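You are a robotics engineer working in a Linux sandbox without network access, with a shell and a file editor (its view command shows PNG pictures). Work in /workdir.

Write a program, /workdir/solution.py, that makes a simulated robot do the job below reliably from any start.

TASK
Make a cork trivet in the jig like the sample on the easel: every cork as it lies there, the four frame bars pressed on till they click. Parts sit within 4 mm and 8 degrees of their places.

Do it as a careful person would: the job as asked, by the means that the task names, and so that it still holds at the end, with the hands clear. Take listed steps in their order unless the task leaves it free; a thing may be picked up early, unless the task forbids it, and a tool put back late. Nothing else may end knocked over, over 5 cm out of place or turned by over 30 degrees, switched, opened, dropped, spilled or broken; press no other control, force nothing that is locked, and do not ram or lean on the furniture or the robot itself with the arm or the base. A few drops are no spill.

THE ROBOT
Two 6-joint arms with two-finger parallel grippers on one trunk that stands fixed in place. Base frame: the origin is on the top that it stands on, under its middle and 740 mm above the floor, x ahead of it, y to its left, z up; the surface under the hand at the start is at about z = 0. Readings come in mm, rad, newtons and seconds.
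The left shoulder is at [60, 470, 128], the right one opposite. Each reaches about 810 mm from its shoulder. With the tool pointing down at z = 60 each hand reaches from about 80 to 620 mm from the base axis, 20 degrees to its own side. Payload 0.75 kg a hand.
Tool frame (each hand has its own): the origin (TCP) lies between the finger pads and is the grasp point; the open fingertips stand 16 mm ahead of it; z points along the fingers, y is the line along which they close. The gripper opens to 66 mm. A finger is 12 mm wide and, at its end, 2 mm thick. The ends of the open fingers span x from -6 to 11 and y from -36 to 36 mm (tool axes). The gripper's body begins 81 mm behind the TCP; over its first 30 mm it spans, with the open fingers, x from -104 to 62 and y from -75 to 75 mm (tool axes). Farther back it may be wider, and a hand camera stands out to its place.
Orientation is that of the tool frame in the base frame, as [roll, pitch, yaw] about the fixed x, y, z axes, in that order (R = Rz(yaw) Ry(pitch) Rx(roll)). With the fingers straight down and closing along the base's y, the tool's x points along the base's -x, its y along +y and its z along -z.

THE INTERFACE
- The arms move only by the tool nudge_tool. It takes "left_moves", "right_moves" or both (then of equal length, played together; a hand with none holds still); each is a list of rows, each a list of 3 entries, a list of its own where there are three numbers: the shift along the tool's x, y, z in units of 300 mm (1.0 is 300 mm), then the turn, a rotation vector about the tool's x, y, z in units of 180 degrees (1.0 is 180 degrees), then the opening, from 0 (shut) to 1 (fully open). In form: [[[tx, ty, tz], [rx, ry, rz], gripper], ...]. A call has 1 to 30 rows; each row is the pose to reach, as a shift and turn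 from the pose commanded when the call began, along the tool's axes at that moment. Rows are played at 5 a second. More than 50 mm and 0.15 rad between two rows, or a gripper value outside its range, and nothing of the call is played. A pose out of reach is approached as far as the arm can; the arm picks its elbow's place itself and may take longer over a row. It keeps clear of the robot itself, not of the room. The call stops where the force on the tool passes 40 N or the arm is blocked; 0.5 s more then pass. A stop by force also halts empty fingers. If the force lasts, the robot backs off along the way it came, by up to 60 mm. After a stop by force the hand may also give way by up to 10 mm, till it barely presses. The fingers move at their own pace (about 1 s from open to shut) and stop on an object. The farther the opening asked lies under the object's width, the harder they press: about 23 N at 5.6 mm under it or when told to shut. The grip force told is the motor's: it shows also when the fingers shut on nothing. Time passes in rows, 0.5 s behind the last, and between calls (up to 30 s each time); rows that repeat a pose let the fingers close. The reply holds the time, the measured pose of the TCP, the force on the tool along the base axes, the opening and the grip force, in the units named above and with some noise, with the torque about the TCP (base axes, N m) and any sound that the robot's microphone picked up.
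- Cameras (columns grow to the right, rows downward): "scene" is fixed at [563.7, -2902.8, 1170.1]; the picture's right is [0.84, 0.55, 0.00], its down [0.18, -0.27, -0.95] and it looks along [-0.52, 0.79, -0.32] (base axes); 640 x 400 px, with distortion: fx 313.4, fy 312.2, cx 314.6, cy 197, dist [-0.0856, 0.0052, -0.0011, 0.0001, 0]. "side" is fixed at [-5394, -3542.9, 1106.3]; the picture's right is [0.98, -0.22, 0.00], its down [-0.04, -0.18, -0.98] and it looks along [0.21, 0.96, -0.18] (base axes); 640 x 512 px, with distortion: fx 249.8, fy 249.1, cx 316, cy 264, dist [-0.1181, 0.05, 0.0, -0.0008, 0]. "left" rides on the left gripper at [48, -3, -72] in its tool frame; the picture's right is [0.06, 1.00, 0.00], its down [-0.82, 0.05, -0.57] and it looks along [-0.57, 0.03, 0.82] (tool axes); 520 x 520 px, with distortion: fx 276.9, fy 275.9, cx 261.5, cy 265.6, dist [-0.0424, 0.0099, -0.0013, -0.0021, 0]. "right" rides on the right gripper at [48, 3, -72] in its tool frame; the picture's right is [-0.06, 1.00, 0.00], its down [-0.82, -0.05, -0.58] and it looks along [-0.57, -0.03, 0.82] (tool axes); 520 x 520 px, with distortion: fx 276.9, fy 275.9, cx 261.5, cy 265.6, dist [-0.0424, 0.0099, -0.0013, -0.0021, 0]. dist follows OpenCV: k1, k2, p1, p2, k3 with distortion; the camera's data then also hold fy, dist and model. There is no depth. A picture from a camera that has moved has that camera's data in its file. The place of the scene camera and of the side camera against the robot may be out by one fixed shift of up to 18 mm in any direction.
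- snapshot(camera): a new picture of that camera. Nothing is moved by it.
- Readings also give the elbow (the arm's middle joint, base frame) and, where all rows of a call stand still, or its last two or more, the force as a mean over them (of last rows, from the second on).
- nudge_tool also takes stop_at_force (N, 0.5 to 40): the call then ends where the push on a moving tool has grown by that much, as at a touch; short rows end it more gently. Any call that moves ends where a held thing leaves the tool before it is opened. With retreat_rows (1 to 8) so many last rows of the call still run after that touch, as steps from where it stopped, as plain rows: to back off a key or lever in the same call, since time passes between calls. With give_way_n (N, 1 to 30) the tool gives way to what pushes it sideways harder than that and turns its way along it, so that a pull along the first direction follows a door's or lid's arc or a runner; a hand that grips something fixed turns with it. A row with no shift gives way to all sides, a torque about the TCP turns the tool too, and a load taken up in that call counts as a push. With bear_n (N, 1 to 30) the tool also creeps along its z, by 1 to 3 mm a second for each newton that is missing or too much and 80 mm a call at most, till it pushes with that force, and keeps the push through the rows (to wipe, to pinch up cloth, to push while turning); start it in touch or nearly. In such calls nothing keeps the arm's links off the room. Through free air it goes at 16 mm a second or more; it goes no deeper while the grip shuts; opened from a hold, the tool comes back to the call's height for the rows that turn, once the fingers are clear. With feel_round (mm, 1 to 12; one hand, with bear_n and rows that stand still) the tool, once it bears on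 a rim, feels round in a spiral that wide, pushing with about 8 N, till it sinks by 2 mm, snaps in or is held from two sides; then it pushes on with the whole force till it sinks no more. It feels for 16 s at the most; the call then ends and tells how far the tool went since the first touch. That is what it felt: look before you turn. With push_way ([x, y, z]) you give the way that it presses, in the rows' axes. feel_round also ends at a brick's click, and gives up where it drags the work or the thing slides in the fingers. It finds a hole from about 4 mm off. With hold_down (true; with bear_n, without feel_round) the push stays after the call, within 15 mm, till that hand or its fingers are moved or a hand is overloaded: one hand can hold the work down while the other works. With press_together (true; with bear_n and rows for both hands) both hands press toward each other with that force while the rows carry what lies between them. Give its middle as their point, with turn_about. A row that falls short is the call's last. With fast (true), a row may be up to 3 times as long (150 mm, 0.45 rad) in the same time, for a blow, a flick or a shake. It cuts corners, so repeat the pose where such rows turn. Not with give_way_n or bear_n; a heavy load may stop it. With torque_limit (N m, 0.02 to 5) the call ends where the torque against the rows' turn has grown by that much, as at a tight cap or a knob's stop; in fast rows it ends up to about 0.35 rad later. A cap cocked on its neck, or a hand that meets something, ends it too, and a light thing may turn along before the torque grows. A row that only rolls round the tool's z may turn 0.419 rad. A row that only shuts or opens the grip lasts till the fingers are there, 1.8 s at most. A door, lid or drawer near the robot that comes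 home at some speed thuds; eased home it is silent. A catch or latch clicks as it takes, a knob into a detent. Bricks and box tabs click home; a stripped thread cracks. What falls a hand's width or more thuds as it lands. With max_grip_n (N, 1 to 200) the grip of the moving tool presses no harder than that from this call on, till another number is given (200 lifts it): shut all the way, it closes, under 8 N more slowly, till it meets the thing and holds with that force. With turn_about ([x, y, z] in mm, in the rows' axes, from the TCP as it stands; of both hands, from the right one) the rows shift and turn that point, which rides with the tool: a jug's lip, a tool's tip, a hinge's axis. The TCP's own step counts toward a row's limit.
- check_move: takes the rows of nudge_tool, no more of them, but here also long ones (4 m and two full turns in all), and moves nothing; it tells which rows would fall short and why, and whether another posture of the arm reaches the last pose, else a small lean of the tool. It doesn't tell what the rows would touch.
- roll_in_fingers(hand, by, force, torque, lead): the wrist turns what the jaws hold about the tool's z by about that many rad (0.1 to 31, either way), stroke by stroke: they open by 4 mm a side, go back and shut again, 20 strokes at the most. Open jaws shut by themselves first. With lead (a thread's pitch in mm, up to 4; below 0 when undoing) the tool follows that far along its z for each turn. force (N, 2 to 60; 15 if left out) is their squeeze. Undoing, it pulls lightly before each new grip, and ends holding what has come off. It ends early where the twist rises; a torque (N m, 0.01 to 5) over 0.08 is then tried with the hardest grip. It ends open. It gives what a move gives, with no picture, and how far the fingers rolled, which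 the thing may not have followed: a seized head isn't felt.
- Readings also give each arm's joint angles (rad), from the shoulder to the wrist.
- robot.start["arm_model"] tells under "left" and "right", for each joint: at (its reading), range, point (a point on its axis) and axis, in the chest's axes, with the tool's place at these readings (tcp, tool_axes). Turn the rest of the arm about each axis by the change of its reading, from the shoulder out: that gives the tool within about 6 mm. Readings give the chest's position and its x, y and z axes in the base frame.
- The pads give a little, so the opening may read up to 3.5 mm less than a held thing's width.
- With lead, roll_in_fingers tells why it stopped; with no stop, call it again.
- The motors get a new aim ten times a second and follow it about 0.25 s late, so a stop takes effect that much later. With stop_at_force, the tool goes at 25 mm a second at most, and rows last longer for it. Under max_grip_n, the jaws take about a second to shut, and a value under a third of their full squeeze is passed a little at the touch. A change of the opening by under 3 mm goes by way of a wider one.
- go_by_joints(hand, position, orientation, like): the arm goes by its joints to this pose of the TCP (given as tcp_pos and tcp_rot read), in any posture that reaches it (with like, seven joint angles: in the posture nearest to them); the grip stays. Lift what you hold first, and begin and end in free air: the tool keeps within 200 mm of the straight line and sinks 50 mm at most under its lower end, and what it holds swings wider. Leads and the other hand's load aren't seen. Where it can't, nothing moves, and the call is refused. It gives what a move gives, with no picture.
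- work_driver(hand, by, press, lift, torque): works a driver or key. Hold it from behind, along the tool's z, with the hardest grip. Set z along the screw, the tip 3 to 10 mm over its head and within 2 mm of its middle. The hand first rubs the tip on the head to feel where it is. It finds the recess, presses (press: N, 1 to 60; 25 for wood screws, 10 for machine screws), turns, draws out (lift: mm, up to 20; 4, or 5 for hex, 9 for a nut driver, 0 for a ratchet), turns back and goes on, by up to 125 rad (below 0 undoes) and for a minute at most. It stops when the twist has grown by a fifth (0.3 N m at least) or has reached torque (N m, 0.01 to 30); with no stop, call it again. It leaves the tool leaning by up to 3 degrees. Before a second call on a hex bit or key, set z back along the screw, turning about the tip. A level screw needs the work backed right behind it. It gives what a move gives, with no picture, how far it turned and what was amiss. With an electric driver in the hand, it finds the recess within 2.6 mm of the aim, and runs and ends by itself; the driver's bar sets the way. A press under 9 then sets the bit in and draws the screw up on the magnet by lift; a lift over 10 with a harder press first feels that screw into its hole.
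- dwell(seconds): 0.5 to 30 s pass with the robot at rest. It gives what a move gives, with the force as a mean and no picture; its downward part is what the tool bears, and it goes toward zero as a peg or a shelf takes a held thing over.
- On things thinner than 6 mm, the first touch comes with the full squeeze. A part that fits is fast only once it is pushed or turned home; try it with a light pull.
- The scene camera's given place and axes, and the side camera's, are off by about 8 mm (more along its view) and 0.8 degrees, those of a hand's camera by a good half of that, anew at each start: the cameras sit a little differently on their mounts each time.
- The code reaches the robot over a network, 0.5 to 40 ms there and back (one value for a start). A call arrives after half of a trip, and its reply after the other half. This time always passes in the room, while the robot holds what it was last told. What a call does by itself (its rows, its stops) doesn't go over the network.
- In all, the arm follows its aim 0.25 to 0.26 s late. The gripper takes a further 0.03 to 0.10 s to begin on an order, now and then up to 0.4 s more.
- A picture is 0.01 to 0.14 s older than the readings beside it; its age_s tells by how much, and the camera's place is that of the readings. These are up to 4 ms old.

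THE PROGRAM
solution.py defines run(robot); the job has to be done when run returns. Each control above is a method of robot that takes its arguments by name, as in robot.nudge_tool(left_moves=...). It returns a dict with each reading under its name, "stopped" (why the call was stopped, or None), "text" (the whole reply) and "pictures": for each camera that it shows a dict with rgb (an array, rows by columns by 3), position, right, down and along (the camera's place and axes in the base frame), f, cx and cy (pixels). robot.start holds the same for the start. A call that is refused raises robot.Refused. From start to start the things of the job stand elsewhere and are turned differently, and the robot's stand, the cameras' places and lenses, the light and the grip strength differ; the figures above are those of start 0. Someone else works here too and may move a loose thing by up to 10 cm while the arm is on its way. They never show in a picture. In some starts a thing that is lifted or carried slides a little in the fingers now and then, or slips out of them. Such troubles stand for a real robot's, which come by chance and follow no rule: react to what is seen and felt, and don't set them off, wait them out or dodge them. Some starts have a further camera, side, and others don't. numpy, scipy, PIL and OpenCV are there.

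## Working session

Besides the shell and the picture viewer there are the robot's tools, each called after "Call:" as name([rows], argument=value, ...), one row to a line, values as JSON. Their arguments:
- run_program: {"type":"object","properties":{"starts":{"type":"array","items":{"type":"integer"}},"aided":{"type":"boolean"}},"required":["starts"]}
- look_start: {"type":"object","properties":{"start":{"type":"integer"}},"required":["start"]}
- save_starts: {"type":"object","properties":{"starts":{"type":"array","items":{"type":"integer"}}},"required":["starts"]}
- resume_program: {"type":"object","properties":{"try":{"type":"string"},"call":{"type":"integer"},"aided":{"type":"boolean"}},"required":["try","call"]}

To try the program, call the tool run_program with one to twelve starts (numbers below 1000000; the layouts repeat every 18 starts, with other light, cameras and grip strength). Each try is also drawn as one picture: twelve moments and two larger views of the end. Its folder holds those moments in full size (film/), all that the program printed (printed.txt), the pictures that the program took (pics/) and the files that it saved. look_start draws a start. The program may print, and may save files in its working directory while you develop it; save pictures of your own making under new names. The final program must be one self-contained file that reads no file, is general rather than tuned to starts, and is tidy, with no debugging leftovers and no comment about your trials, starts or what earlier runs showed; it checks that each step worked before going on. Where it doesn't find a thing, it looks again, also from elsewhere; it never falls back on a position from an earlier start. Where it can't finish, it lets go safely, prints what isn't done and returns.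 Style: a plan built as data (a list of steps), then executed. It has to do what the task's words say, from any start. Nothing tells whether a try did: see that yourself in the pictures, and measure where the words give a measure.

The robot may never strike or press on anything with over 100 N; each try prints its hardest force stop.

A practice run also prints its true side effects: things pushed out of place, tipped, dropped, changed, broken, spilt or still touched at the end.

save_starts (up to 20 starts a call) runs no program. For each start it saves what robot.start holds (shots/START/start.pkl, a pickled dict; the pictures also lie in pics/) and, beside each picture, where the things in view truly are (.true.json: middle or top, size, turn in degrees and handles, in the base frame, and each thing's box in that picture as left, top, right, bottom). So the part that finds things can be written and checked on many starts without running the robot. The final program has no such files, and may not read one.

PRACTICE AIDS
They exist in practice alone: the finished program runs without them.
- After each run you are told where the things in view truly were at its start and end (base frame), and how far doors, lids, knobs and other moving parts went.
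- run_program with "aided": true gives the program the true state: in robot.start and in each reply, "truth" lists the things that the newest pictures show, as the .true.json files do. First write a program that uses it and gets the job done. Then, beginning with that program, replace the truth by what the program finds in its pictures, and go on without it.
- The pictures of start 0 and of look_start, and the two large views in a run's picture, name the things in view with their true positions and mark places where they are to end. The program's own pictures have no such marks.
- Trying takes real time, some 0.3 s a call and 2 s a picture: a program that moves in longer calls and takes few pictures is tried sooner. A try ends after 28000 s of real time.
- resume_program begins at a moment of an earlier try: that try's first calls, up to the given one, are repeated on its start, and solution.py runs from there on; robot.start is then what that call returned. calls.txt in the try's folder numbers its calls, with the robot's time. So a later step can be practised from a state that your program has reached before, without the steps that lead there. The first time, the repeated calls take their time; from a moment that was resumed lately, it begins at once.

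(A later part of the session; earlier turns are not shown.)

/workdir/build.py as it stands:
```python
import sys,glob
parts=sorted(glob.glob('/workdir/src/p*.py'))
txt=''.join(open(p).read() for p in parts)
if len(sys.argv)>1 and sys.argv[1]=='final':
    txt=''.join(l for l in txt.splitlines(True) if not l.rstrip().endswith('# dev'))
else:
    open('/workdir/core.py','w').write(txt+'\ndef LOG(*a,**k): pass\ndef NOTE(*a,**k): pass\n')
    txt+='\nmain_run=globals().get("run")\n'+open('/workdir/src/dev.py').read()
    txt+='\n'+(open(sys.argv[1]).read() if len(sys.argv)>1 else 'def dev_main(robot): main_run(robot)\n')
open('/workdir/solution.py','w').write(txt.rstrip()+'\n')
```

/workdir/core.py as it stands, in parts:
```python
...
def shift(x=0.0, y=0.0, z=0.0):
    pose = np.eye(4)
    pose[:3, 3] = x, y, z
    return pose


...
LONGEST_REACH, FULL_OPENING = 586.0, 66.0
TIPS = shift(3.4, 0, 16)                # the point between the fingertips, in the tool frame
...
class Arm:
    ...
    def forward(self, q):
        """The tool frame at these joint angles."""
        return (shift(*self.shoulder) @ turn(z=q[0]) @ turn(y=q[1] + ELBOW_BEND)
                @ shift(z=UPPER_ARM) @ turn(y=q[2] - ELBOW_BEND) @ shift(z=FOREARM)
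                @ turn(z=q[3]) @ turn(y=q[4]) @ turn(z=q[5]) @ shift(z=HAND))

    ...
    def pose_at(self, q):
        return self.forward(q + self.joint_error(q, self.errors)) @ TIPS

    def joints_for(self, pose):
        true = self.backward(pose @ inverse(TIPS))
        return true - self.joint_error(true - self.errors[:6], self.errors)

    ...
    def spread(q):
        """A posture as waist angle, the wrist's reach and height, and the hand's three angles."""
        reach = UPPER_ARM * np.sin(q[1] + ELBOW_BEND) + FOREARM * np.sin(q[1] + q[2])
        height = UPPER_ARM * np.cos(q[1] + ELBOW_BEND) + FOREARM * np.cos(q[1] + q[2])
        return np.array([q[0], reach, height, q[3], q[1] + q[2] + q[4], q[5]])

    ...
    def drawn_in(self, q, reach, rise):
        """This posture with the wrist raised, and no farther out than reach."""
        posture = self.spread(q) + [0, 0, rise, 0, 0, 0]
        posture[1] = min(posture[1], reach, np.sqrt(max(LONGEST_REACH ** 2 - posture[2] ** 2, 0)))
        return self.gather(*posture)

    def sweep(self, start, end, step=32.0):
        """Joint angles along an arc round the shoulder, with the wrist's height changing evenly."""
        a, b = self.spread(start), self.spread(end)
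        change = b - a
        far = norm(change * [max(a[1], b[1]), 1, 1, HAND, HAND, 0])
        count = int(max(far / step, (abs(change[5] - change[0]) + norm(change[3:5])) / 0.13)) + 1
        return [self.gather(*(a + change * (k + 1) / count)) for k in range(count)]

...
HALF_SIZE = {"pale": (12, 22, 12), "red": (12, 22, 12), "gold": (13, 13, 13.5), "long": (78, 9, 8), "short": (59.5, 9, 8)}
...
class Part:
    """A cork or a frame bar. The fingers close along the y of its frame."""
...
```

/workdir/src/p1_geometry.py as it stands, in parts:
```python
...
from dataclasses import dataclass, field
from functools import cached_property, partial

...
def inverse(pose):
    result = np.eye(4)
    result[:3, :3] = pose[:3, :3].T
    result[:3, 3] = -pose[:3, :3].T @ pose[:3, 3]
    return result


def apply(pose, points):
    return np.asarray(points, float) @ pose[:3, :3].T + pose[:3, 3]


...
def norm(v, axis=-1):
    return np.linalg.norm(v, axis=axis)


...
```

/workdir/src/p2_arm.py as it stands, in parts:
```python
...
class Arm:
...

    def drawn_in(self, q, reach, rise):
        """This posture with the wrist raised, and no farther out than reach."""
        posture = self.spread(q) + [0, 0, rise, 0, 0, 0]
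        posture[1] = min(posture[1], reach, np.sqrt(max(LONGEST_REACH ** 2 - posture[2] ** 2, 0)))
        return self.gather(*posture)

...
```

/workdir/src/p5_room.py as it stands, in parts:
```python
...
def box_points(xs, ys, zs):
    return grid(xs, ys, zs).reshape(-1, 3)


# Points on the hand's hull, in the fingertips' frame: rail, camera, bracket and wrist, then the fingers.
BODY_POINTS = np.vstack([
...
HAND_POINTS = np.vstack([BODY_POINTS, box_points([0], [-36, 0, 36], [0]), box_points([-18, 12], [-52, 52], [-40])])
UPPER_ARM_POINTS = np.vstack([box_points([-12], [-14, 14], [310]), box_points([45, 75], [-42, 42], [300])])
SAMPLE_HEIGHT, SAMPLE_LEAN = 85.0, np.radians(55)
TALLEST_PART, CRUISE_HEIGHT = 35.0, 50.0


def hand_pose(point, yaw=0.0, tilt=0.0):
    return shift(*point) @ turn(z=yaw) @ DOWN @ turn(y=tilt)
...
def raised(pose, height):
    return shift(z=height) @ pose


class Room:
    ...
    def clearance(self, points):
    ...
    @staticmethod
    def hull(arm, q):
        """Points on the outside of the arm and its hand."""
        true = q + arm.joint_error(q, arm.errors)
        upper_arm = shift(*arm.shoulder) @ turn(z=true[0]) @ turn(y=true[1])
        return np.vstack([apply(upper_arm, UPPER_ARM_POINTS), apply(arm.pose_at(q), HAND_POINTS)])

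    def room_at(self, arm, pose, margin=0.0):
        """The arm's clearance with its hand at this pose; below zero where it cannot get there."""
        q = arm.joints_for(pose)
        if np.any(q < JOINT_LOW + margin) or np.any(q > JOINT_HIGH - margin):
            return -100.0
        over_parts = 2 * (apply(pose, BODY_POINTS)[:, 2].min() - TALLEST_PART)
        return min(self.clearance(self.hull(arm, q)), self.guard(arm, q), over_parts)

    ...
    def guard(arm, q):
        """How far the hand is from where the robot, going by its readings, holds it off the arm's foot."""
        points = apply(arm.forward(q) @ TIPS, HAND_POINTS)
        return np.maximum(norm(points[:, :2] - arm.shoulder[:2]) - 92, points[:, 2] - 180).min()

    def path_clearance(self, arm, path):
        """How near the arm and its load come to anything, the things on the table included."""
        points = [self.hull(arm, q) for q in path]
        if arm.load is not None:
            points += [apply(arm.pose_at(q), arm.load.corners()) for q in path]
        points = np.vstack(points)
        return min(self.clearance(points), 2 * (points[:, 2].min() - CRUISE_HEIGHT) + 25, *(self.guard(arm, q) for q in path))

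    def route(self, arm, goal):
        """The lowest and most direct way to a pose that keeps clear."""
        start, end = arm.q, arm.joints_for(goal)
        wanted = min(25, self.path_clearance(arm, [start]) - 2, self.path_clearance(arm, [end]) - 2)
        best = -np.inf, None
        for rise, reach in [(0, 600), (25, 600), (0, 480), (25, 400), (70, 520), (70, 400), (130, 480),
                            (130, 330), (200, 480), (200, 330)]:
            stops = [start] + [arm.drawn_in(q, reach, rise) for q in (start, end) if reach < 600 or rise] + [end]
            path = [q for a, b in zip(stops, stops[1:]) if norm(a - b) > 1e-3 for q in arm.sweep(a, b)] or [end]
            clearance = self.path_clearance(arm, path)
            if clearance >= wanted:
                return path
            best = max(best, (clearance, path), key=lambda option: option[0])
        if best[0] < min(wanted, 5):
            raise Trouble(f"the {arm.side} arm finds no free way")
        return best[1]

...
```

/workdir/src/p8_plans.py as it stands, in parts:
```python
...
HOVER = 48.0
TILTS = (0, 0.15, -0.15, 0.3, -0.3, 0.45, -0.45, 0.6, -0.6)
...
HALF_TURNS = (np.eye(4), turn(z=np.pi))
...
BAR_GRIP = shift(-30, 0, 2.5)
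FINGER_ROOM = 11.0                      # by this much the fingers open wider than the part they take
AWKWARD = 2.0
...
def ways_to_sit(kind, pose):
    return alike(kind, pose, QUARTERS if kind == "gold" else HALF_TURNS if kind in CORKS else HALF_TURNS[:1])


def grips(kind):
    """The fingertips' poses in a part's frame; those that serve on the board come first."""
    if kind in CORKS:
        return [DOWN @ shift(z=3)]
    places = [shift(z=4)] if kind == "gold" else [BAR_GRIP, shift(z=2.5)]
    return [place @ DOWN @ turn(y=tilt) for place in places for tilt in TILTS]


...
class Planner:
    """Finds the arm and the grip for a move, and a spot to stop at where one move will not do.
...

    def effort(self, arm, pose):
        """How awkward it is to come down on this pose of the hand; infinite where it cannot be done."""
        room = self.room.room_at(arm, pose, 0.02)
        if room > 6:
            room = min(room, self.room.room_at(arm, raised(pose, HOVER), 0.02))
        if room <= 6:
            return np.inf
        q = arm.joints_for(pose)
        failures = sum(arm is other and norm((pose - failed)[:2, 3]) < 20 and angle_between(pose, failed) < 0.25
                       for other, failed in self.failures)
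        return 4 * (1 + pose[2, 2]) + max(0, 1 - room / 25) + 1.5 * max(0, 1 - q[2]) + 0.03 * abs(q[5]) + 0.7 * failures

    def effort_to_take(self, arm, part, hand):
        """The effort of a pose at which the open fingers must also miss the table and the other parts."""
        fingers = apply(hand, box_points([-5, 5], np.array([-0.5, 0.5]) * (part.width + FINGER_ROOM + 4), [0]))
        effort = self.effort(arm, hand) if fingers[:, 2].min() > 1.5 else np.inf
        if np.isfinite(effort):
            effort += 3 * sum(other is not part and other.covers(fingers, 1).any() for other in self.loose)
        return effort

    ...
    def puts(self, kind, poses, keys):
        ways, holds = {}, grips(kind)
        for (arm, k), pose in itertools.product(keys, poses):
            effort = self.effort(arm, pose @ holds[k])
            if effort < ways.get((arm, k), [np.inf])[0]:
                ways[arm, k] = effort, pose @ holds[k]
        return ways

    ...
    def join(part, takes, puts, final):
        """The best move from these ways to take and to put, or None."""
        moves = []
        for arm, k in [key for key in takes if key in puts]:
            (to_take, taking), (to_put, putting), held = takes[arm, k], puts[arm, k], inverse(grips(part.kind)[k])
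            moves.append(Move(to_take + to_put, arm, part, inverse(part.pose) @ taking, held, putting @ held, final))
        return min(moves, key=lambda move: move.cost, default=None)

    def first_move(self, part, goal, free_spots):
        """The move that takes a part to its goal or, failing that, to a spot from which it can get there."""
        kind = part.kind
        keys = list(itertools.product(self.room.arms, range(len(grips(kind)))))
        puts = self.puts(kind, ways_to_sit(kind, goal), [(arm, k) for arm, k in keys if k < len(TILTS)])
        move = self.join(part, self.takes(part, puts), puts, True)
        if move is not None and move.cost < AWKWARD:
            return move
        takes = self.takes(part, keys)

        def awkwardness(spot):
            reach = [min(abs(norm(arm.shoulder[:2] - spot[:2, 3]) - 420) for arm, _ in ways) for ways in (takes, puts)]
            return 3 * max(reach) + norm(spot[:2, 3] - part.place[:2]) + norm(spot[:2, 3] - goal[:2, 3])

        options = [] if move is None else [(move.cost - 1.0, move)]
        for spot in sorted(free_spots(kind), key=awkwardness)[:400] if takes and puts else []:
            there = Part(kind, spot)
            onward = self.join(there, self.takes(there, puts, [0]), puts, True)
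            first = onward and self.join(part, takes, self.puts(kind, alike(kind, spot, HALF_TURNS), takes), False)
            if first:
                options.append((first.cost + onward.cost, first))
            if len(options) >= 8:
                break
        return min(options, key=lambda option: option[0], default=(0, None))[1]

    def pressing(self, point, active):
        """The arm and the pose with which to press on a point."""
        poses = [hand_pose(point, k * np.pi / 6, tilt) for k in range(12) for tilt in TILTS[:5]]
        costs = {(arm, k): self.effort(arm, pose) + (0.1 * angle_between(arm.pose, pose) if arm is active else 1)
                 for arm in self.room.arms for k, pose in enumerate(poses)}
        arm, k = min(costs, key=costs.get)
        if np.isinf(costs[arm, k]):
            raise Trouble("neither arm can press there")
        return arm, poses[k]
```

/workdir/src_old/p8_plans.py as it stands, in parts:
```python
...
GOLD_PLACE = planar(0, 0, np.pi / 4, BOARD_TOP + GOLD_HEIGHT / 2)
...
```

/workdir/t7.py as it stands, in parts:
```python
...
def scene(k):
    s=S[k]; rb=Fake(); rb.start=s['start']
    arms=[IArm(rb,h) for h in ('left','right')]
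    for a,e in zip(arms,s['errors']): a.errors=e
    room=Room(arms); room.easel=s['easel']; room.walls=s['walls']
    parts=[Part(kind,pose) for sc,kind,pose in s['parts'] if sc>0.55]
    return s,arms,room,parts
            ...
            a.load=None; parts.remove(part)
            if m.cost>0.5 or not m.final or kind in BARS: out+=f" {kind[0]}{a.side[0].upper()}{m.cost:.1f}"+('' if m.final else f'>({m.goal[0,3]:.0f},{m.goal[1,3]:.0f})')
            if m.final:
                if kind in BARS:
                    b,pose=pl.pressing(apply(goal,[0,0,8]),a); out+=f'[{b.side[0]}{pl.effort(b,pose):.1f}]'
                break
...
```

```bash
cd /workdir; python - <<'E'
p='/workdir/src/p5_room.py'; t=open(p).read()
a=t.index("# Points on the hand's hull"); b=t.index('UPPER_ARM_POINTS =')
t=t[:a]+'''def hand_points(opening=FULL_OPENING):
    """Points on the hull of the hand, in the fingertips' frame: the body and the two wedges of the fingers."""
    return np.vstack([BODY_POINTS] + [box_points(xs, [-opening / 2 - flare, opening / 2 + flare], [z])
                                      for xs, flare, z in (([0], 3, 0), ([-18, 12], 19, -40), ([-32, 20], 37, -76))])


# The rail, the camera, its bracket and the wrist.
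BODY_POINTS = np.vstack([
    box_points([-38, 10, 59], [-78, -39, 0, 39, 78], [-95, -127]), box_points([30, 59], [-24, 24], [-76]),
    box_points([75], [-24, 24], [-92, -127]), box_points([-121, -80], [-32, 32], [-97, -161]),
    box_points([-48, 42], [-45, 45], [-170, -215])])
'''+t[b:]
t=t.replace('''def hand_points(opening''','''@cache
def hand_points(opening''')
t=t.replace('''    def hull(arm, q):''','''    def hull(arm, q, opening=FULL_OPENING):''').replace("apply(arm.pose_at(q), HAND_POINTS)","apply(arm.pose_at(q), hand_points(opening))")
t=t.replace("def room_at(self, arm, pose, margin=0.0):","def room_at(self, arm, pose, margin=0.0, opening=FULL_OPENING):").replace("min(self.clearance(self.hull(arm, q)), self.guard(arm, q), over_parts)","min(self.clearance(self.hull(arm, q, opening)), self.guard(arm, q), over_parts)")
t=t.replace("apply(arm.forward(q) @ TIPS, HAND_POINTS)","apply(arm.forward(q) @ TIPS, hand_points())")
open(p,'w').write(t)
p='/workdir/src/p1_geometry.py'; t=open(p).read()
t=t.replace("from functools import cached_property, partial","from functools import cache, cached_property, partial")
open(p,'w').write(t)
p='/workdir/src/p8_plans.py'; t=open(p).read()
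t=t.replace('''    def effort(self, arm, pose):''','''    def effort(self, arm, pose, opening):''').replace("room = self.room.room_at(arm, pose, 0.02)\n","room = self.room.room_at(arm, pose, 0.02, opening)\n")
t=t.replace('''        fingers = apply(hand, box_points([-5, 5], np.array([-0.5, 0.5]) * (part.width + FINGER_ROOM + 4), [0]))
        effort = self.effort(arm, hand) if''','''        opening = part.width + FINGER_ROOM
        fingers = apply(hand, box_points([-5, 5], [-opening / 2 - 2, opening / 2 + 2], [0]))
        effort = self.effort(arm, hand, opening) if''')
t=t.replace("effort = self.effort(arm, pose @ holds[k])","effort = self.effort(arm, pose @ holds[k], 2 * HALF_SIZE[kind][1] + FINGER_ROOM)")
t=t.replace("(arm, k): self.effort(arm, pose) +","(arm, k): self.effort(arm, pose, 0) +")
open(p,'w').write(t)
E
sed -i 's/pl.effort(b,pose)/pl.effort(b,pose,0)/' t7.py; python build.py; python t7.py;  cat > q9.py <<'E'
from t7 import *
s,arms,room,parts=scene(12); pl=Planner(room,parts); a=arms[1]
part=[p for p in parts if p.kind=='gold'][0]
m=pl.first_move(part,s['board']@GOLD_PLACE,None); print(m.cost,m.arm.side,m.taking)
a.qq=a.joints_for(raised(m.taking,HOVER)); a.load=Part('gold',m.held)
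goal=raised(m.goal@inverse(m.held),HOVER); start,end=a.q,a.joints_for(goal); print(start,end,a.spread(start),a.spread(end))
for rise, reach in [(0, 600),  (25, 400), (70, 520), (130, 330), (200, 330)]:
        stops = [start] + [a.drawn_in(q, reach, rise) for q in (start, end) if reach < 600 or rise] + [end]
        path = [q for x, b in zip(stops, stops[1:]) if norm(x - b) > 1e-3 for q in a.sweep(x, b)] or [end]
        print(rise,reach,np.array([room.path_clearance(a,[q]) for q in path]).round())
        print('   guard',np.array([room.guard(a,q) for q in path]).round())
E
python q9.py
```

```text
0  pL0.7 pL0.6 pL1.3 sR0.0[r0.1] sR2.1>(372,-208) sR0.1[r0.1] lL0.3[l0.2] lL0.2[l0.1] clear 14 top 129 4s
1  rR0.7 sR0.5>(108,56) sL0.6[l0.0] sR0.2[r0.1] lL0.4[l0.0] lL0.1[l0.1] clear 14 top 197 5s
2  rL0.9 sL1.4[l0.0] sR0.1[r0.1] lL0.4[l0.0] lL0.1[l0.1] clear 21 top 93 5s
3  rL1.0 pL0.7 pL0.6 sL0.6[l0.0] sR0.3[r0.1] lL0.1[l0.0] lL0.1[l0.1] clear 19 top 99 4s
4  rR0.3>(132,-16) sR0.0>(156,-40) sL0.1[l0.0] sR0.1[r0.1] lL0.5[l0.2] lL0.7[l0.1] clear 15 top 92 5s
5  rL0.9 sR0.0>(156,-16) sL0.0[l0.0] sR0.1[r0.1] lL0.1[l0.0] lL0.1[l0.1] clear 19 top 99 4s
6  rR0.1>(156,8) sL1.5[l0.0] sR0.1[r0.1] lL0.3[l0.0] lL0.1[l0.1] clear 14 top 92 3s
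7  rL1.1 gR0.6 sR0.4>(180,8) sL0.0[l0.0] sR0.3[r0.1] lL0.2[l0.0] lL0.1[l0.1] clear 21 top 137 4s
8  pL1.0 sR0.3[r0.1] sR0.8[r0.1] lL0.0[l0.0] lL0.1[l0.1] clear 16 top 92 3s
9  rR0.0>(180,56) gR1.0 sR0.1>(180,8) sL0.0[l0.0] sR0.1[r0.1] lL1.6[l0.1] lL0.1[l0.1] clear 7 top 137 5s
10  pL0.7 pL0.6 pL0.0>(156,8) sR0.1[r0.1] sR0.1[r0.1] lL1.4[l0.3] lL0.2[l0.1] clear 10 top 92 4s
11  pL0.7 pL0.6 pL0.0>(156,8) sR0.4[r0.1] sR0.1[r0.1] lL0.7[l0.3] lL0.2[l0.1] clear 18 top 137 3s
12  NOWAY(right,True,[  76. -340.]) gR1.4 sR0.1[r0.1] sR0.1[r0.1] lL0.1[l0.0] NOWAY(left,True,[400. 365.]) lL1.4>(60,-184) lR0.5[r0.1] clear 6 top 196 11s
13  rR0.0>(180,8) gR0.5 sL0.9[l0.0] sR0.1[r0.1] lL0.0[l0.0] lL0.1[l0.1] clear 17 top 98 4s
14  sR0.7[r0.2] sR0.1[r0.1] lL0.1[l0.0] lL0.8[l0.1] clear 19 top 91 3s
15  rL1.3 sR0.0>(156,-16) sL0.0[l0.0] sR0.1[r0.1] lL0.0[l0.0] lL1.1[l0.1] clear 16 top 128 4s
16  gR0.7 sR0.6>(180,8) sL0.0[l0.0] sR0.3[r0.1] lL1.0[l0.1] lL0.1[l0.1] clear 19 top 136 5s
17  pL0.6 sR1.4[r0.1] sR0.1[r0.1] lL0.1[l0.1] lL0.1[l0.1] clear 13 top 92 4s
1.3564151945139726 right [[  -0.     -1.     -0.     76.  ]
 [  -0.9     0.     -0.43 -339.81]
 [   0.43    0.     -0.9    17.5 ]
 [   0.      0.      0.      1.  ]]
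[ 1.5  -0.24  2.44 -0.06  1.37 -0.1 ] [ 1.42  0.75  0.95 -0.4   1.68 -0.99] [  1.5  228.83 129.22  -0.06   3.57  -0.1 ] [  1.42 546.37 137.15  -0.4    3.39  -0.99]
0 600 [ 19.  18.  18.  12.  -6. -17. -14.   0.  14.  30.  37.]
   guard [ 41.  72.  99. 124. 151. 179. 209. 240. 271. 302. 333.]
25 400 [ 20.  30.  49.  63.  55.  44.  34.  25.  17.  11.   6. -10.  -8.  11.  32.  37.]
   guard [ 20.  30.  49.  63.  76.  92. 109. 129. 149. 171. 194. 223. 250. 278. 306. 333.]
70 520 [ 20.  24.  41.  50.  59.  35.  13.  -5. -14. -10.   5.  19.  35.  36.  38.  37.]
   guard [ 20.  24.  41.  50.  73. 100. 125. 153. 181. 211. 242. 274. 305. 315. 324. 333.]
130 330 [20. 29. 42. 42. 42. 52. 62. 72. 80. 74. 69. 63. 55. 49. 44. 32. 15. -2. -9. -1. 17. 34. 37.]
   guard [ 20.  29.  42.  42.  42.  52.  62.  72.  81.  91.  96. 104. 114. 126. 135. 147. 174. 201. 228. 255. 281. 307. 333.]
200 330 [20. 34. 42. 42. 42. 54. 78. 77. 82. 82. 78. 72. 66. 62. 58. 52. 47. 35. 19.  5. -5. -8. -2. 11. 26. 37. 37.]
   guard [ 20.  34.  42.  42.  42.  54.  83.  82.  82.  82.  85.  96. 108. 121. 129. 136. 148. 158. 164. 182. 204. 226. 248. 269. 291. 312. 333.]
```

```bash
cd /workdir; python - <<'E'
p='/workdir/src/p8_plans.py'; t=open(p).read()
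t=t.replace('''    """The fingertips' poses in a part's frame; those that serve on the board come first."""''','''    """The fingertips' poses in a part's frame. In the last of a bar's, the camera sees only a part of it."""''')
t=t.replace("[BAR_GRIP, shift(z=2.5)]","[BAR_GRIP @ half for half in HALF_TURNS]")
t=t.replace('''2 * HALF_SIZE[kind][1] + FINGER_ROOM)
''','''2 * HALF_SIZE[kind][1] + FINGER_ROOM) + 0.6 * (k >= len(TILTS))
''')
t=t.replace("puts = self.puts(kind, ways_to_sit(kind, goal), [(arm, k) for arm, k in keys if k < len(TILTS)])","puts = self.puts(kind, ways_to_sit(kind, goal), keys)")
t=t.replace('''        move = self.join(part, self.takes(part, puts), puts, True)
        if move is not None and move.cost < AWKWARD:
            return move
        takes = self.takes(part, keys)
''','''        move = self.join(part, self.takes(part, puts), puts, True)
        if move is not None and move.cost < AWKWARD:
            return move
        takes = self.takes(part, keys)
''')
t=t.replace("def grips(kind):","@cache\ndef grips(kind):")
open(p,'w').write(t)
p='/workdir/src/p5_room.py'; t=open(p).read()
a=t.index("        for rise, reach in [(0, 600)"); b=t.index("            path = [q for a, b in zip")
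t=t[:a]+'''        for swing, (rise, reach) in itertools.product((0, 0.3, -0.3, 0.6, -0.6), DETOURS):
            stops = [start, *(arm.drawn_in(q, reach, rise, swing) for q in (start, end)), end]
'''+t[b:]
t=t.replace('''TALLEST_PART, CRUISE_HEIGHT = 35.0, 50.0
''','''TALLEST_PART, CRUISE_HEIGHT = 35.0, 50.0
# How much the wrist may rise on its way, and how far it is drawn in.
DETOURS = ((0, 600), (25, 600), (0, 480), (25, 400), (70, 520), (70, 400), (130, 480), (130, 330), (200, 480), (200, 330))
''')
open(p,'w').write(t)
p='/workdir/src/p2_arm.py'; t=open(p).read()
t=t.replace('''    def drawn_in(self, q, reach, rise):
        """This posture with the wrist raised, and no farther out than reach."""
        posture = self.spread(q) + [0, 0, rise, 0, 0, 0]
''','''    def drawn_in(self, q, reach, rise, swing):
        """This posture with the wrist raised, swung round the shoulder and no farther out than reach."""
        posture = self.spread(q) + [swing, 0, rise, 0, 0, 0]
''')
open(p,'w').write(t)
E
sed -i 's/f" {kind\[0\]}{a.side\[0\].upper()}{m.cost:.1f}"/f" {kind[0]}{a.side[0].upper()}{m.cost:.1f}"+"~"*int(kind in BARS and m.held[0,0]>0)/' t7.py; python build.py; python t7.py
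```

```text
0  pL0.7 pL0.6 pL1.3 sR0.0[r0.1] sR2.5~[r0.0] lL0.3[l0.2] lL0.2[l0.1] clear 16 top 199 4s
1  rR0.7 sR1.1~>(108,56) sL0.8~[l0.1] sR0.2[r0.1] lL0.4[l0.0] lL0.1[l0.1] clear 16 top 93 4s
2  rL0.9 sL1.4[l0.0] sR0.1[r0.1] lL0.4[l0.0] lL0.1[l0.1] clear 21 top 93 2s
3  rL1.0 pL0.7 pL0.6 sL0.6[l0.0] sR0.3[r0.1] lL0.1[l0.0] lL0.1[l0.1] clear 19 top 99 2s
4  rR0.3>(132,-16) sR0.0>(156,-40) sL0.1[l0.0] sR0.1[r0.1] lL0.5[l0.2] lL0.7[l0.1] clear 15 top 92 4s
5  rL0.9 sR0.1>(180,8) sL0.0[l0.0] sR0.1[r0.1] lL0.1[l0.0] lL0.1[l0.1] clear 21 top 99 4s
6  rR0.1>(156,8) sL1.5[l0.0] sR0.1[r0.1] lL0.3[l0.0] lL0.1[l0.1] clear 14 top 92 3s
7  rL1.1 gR0.6 sR0.4>(180,8) sL0.0[l0.0] sR0.3[r0.1] lL0.2[l0.0] lL0.1[l0.1] clear 21 top 137 5s
8  pL1.0 sR0.3[r0.1] sR0.8[r0.1] lL0.0[l0.0] lL0.1[l0.1] clear 16 top 92 5s
9  rR0.0>(180,56) gR1.0 sR0.1>(180,8) sL0.0[l0.0] sR0.1[r0.1] lL1.6[l0.1] lL0.1[l0.1] clear 7 top 137 6s
10  pL0.7 pL0.6 pL0.0>(156,8) sR0.1[r0.1] sR0.1[r0.1] lL1.4[l0.3] lL0.2[l0.1] clear 10 top 92 4s
11  pL0.7 pL0.6 pL0.0>(156,8) sR0.4[r0.1] sR0.1[r0.1] lL0.7[l0.3] lL0.2[l0.1] clear 18 top 137 4s
12  gR1.4 sR0.1[r0.1] sR0.1[r0.1] lL0.1[l0.0] lL1.0~[l0.1] clear 12 top 196 4s
13  rR0.0>(180,8) gR0.5 sL0.9[l0.0] sR0.1[r0.1] lL0.0[l0.0] lL0.1[l0.1] clear 17 top 98 3s
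14  sR0.7[r0.2] sR0.1[r0.1] lL0.1[l0.0] lL0.8[l0.1] clear 19 top 91 3s
15  rL1.3 sR0.0>(180,8) sL0.0[l0.0] sR0.1[r0.1] lL0.0[l0.0] lL1.1[l0.1] clear 16 top 92 4s
16  gR0.7 sR0.6>(180,8) sL0.0[l0.0] sR0.3[r0.1] lL1.0[l0.1] lL0.1[l0.1] clear 19 top 136 4s
17  pL0.6 sR1.4[r0.1] sR0.1[r0.1] lL0.1[l0.1] lL0.1[l0.1] clear 13 top 92 3s
```

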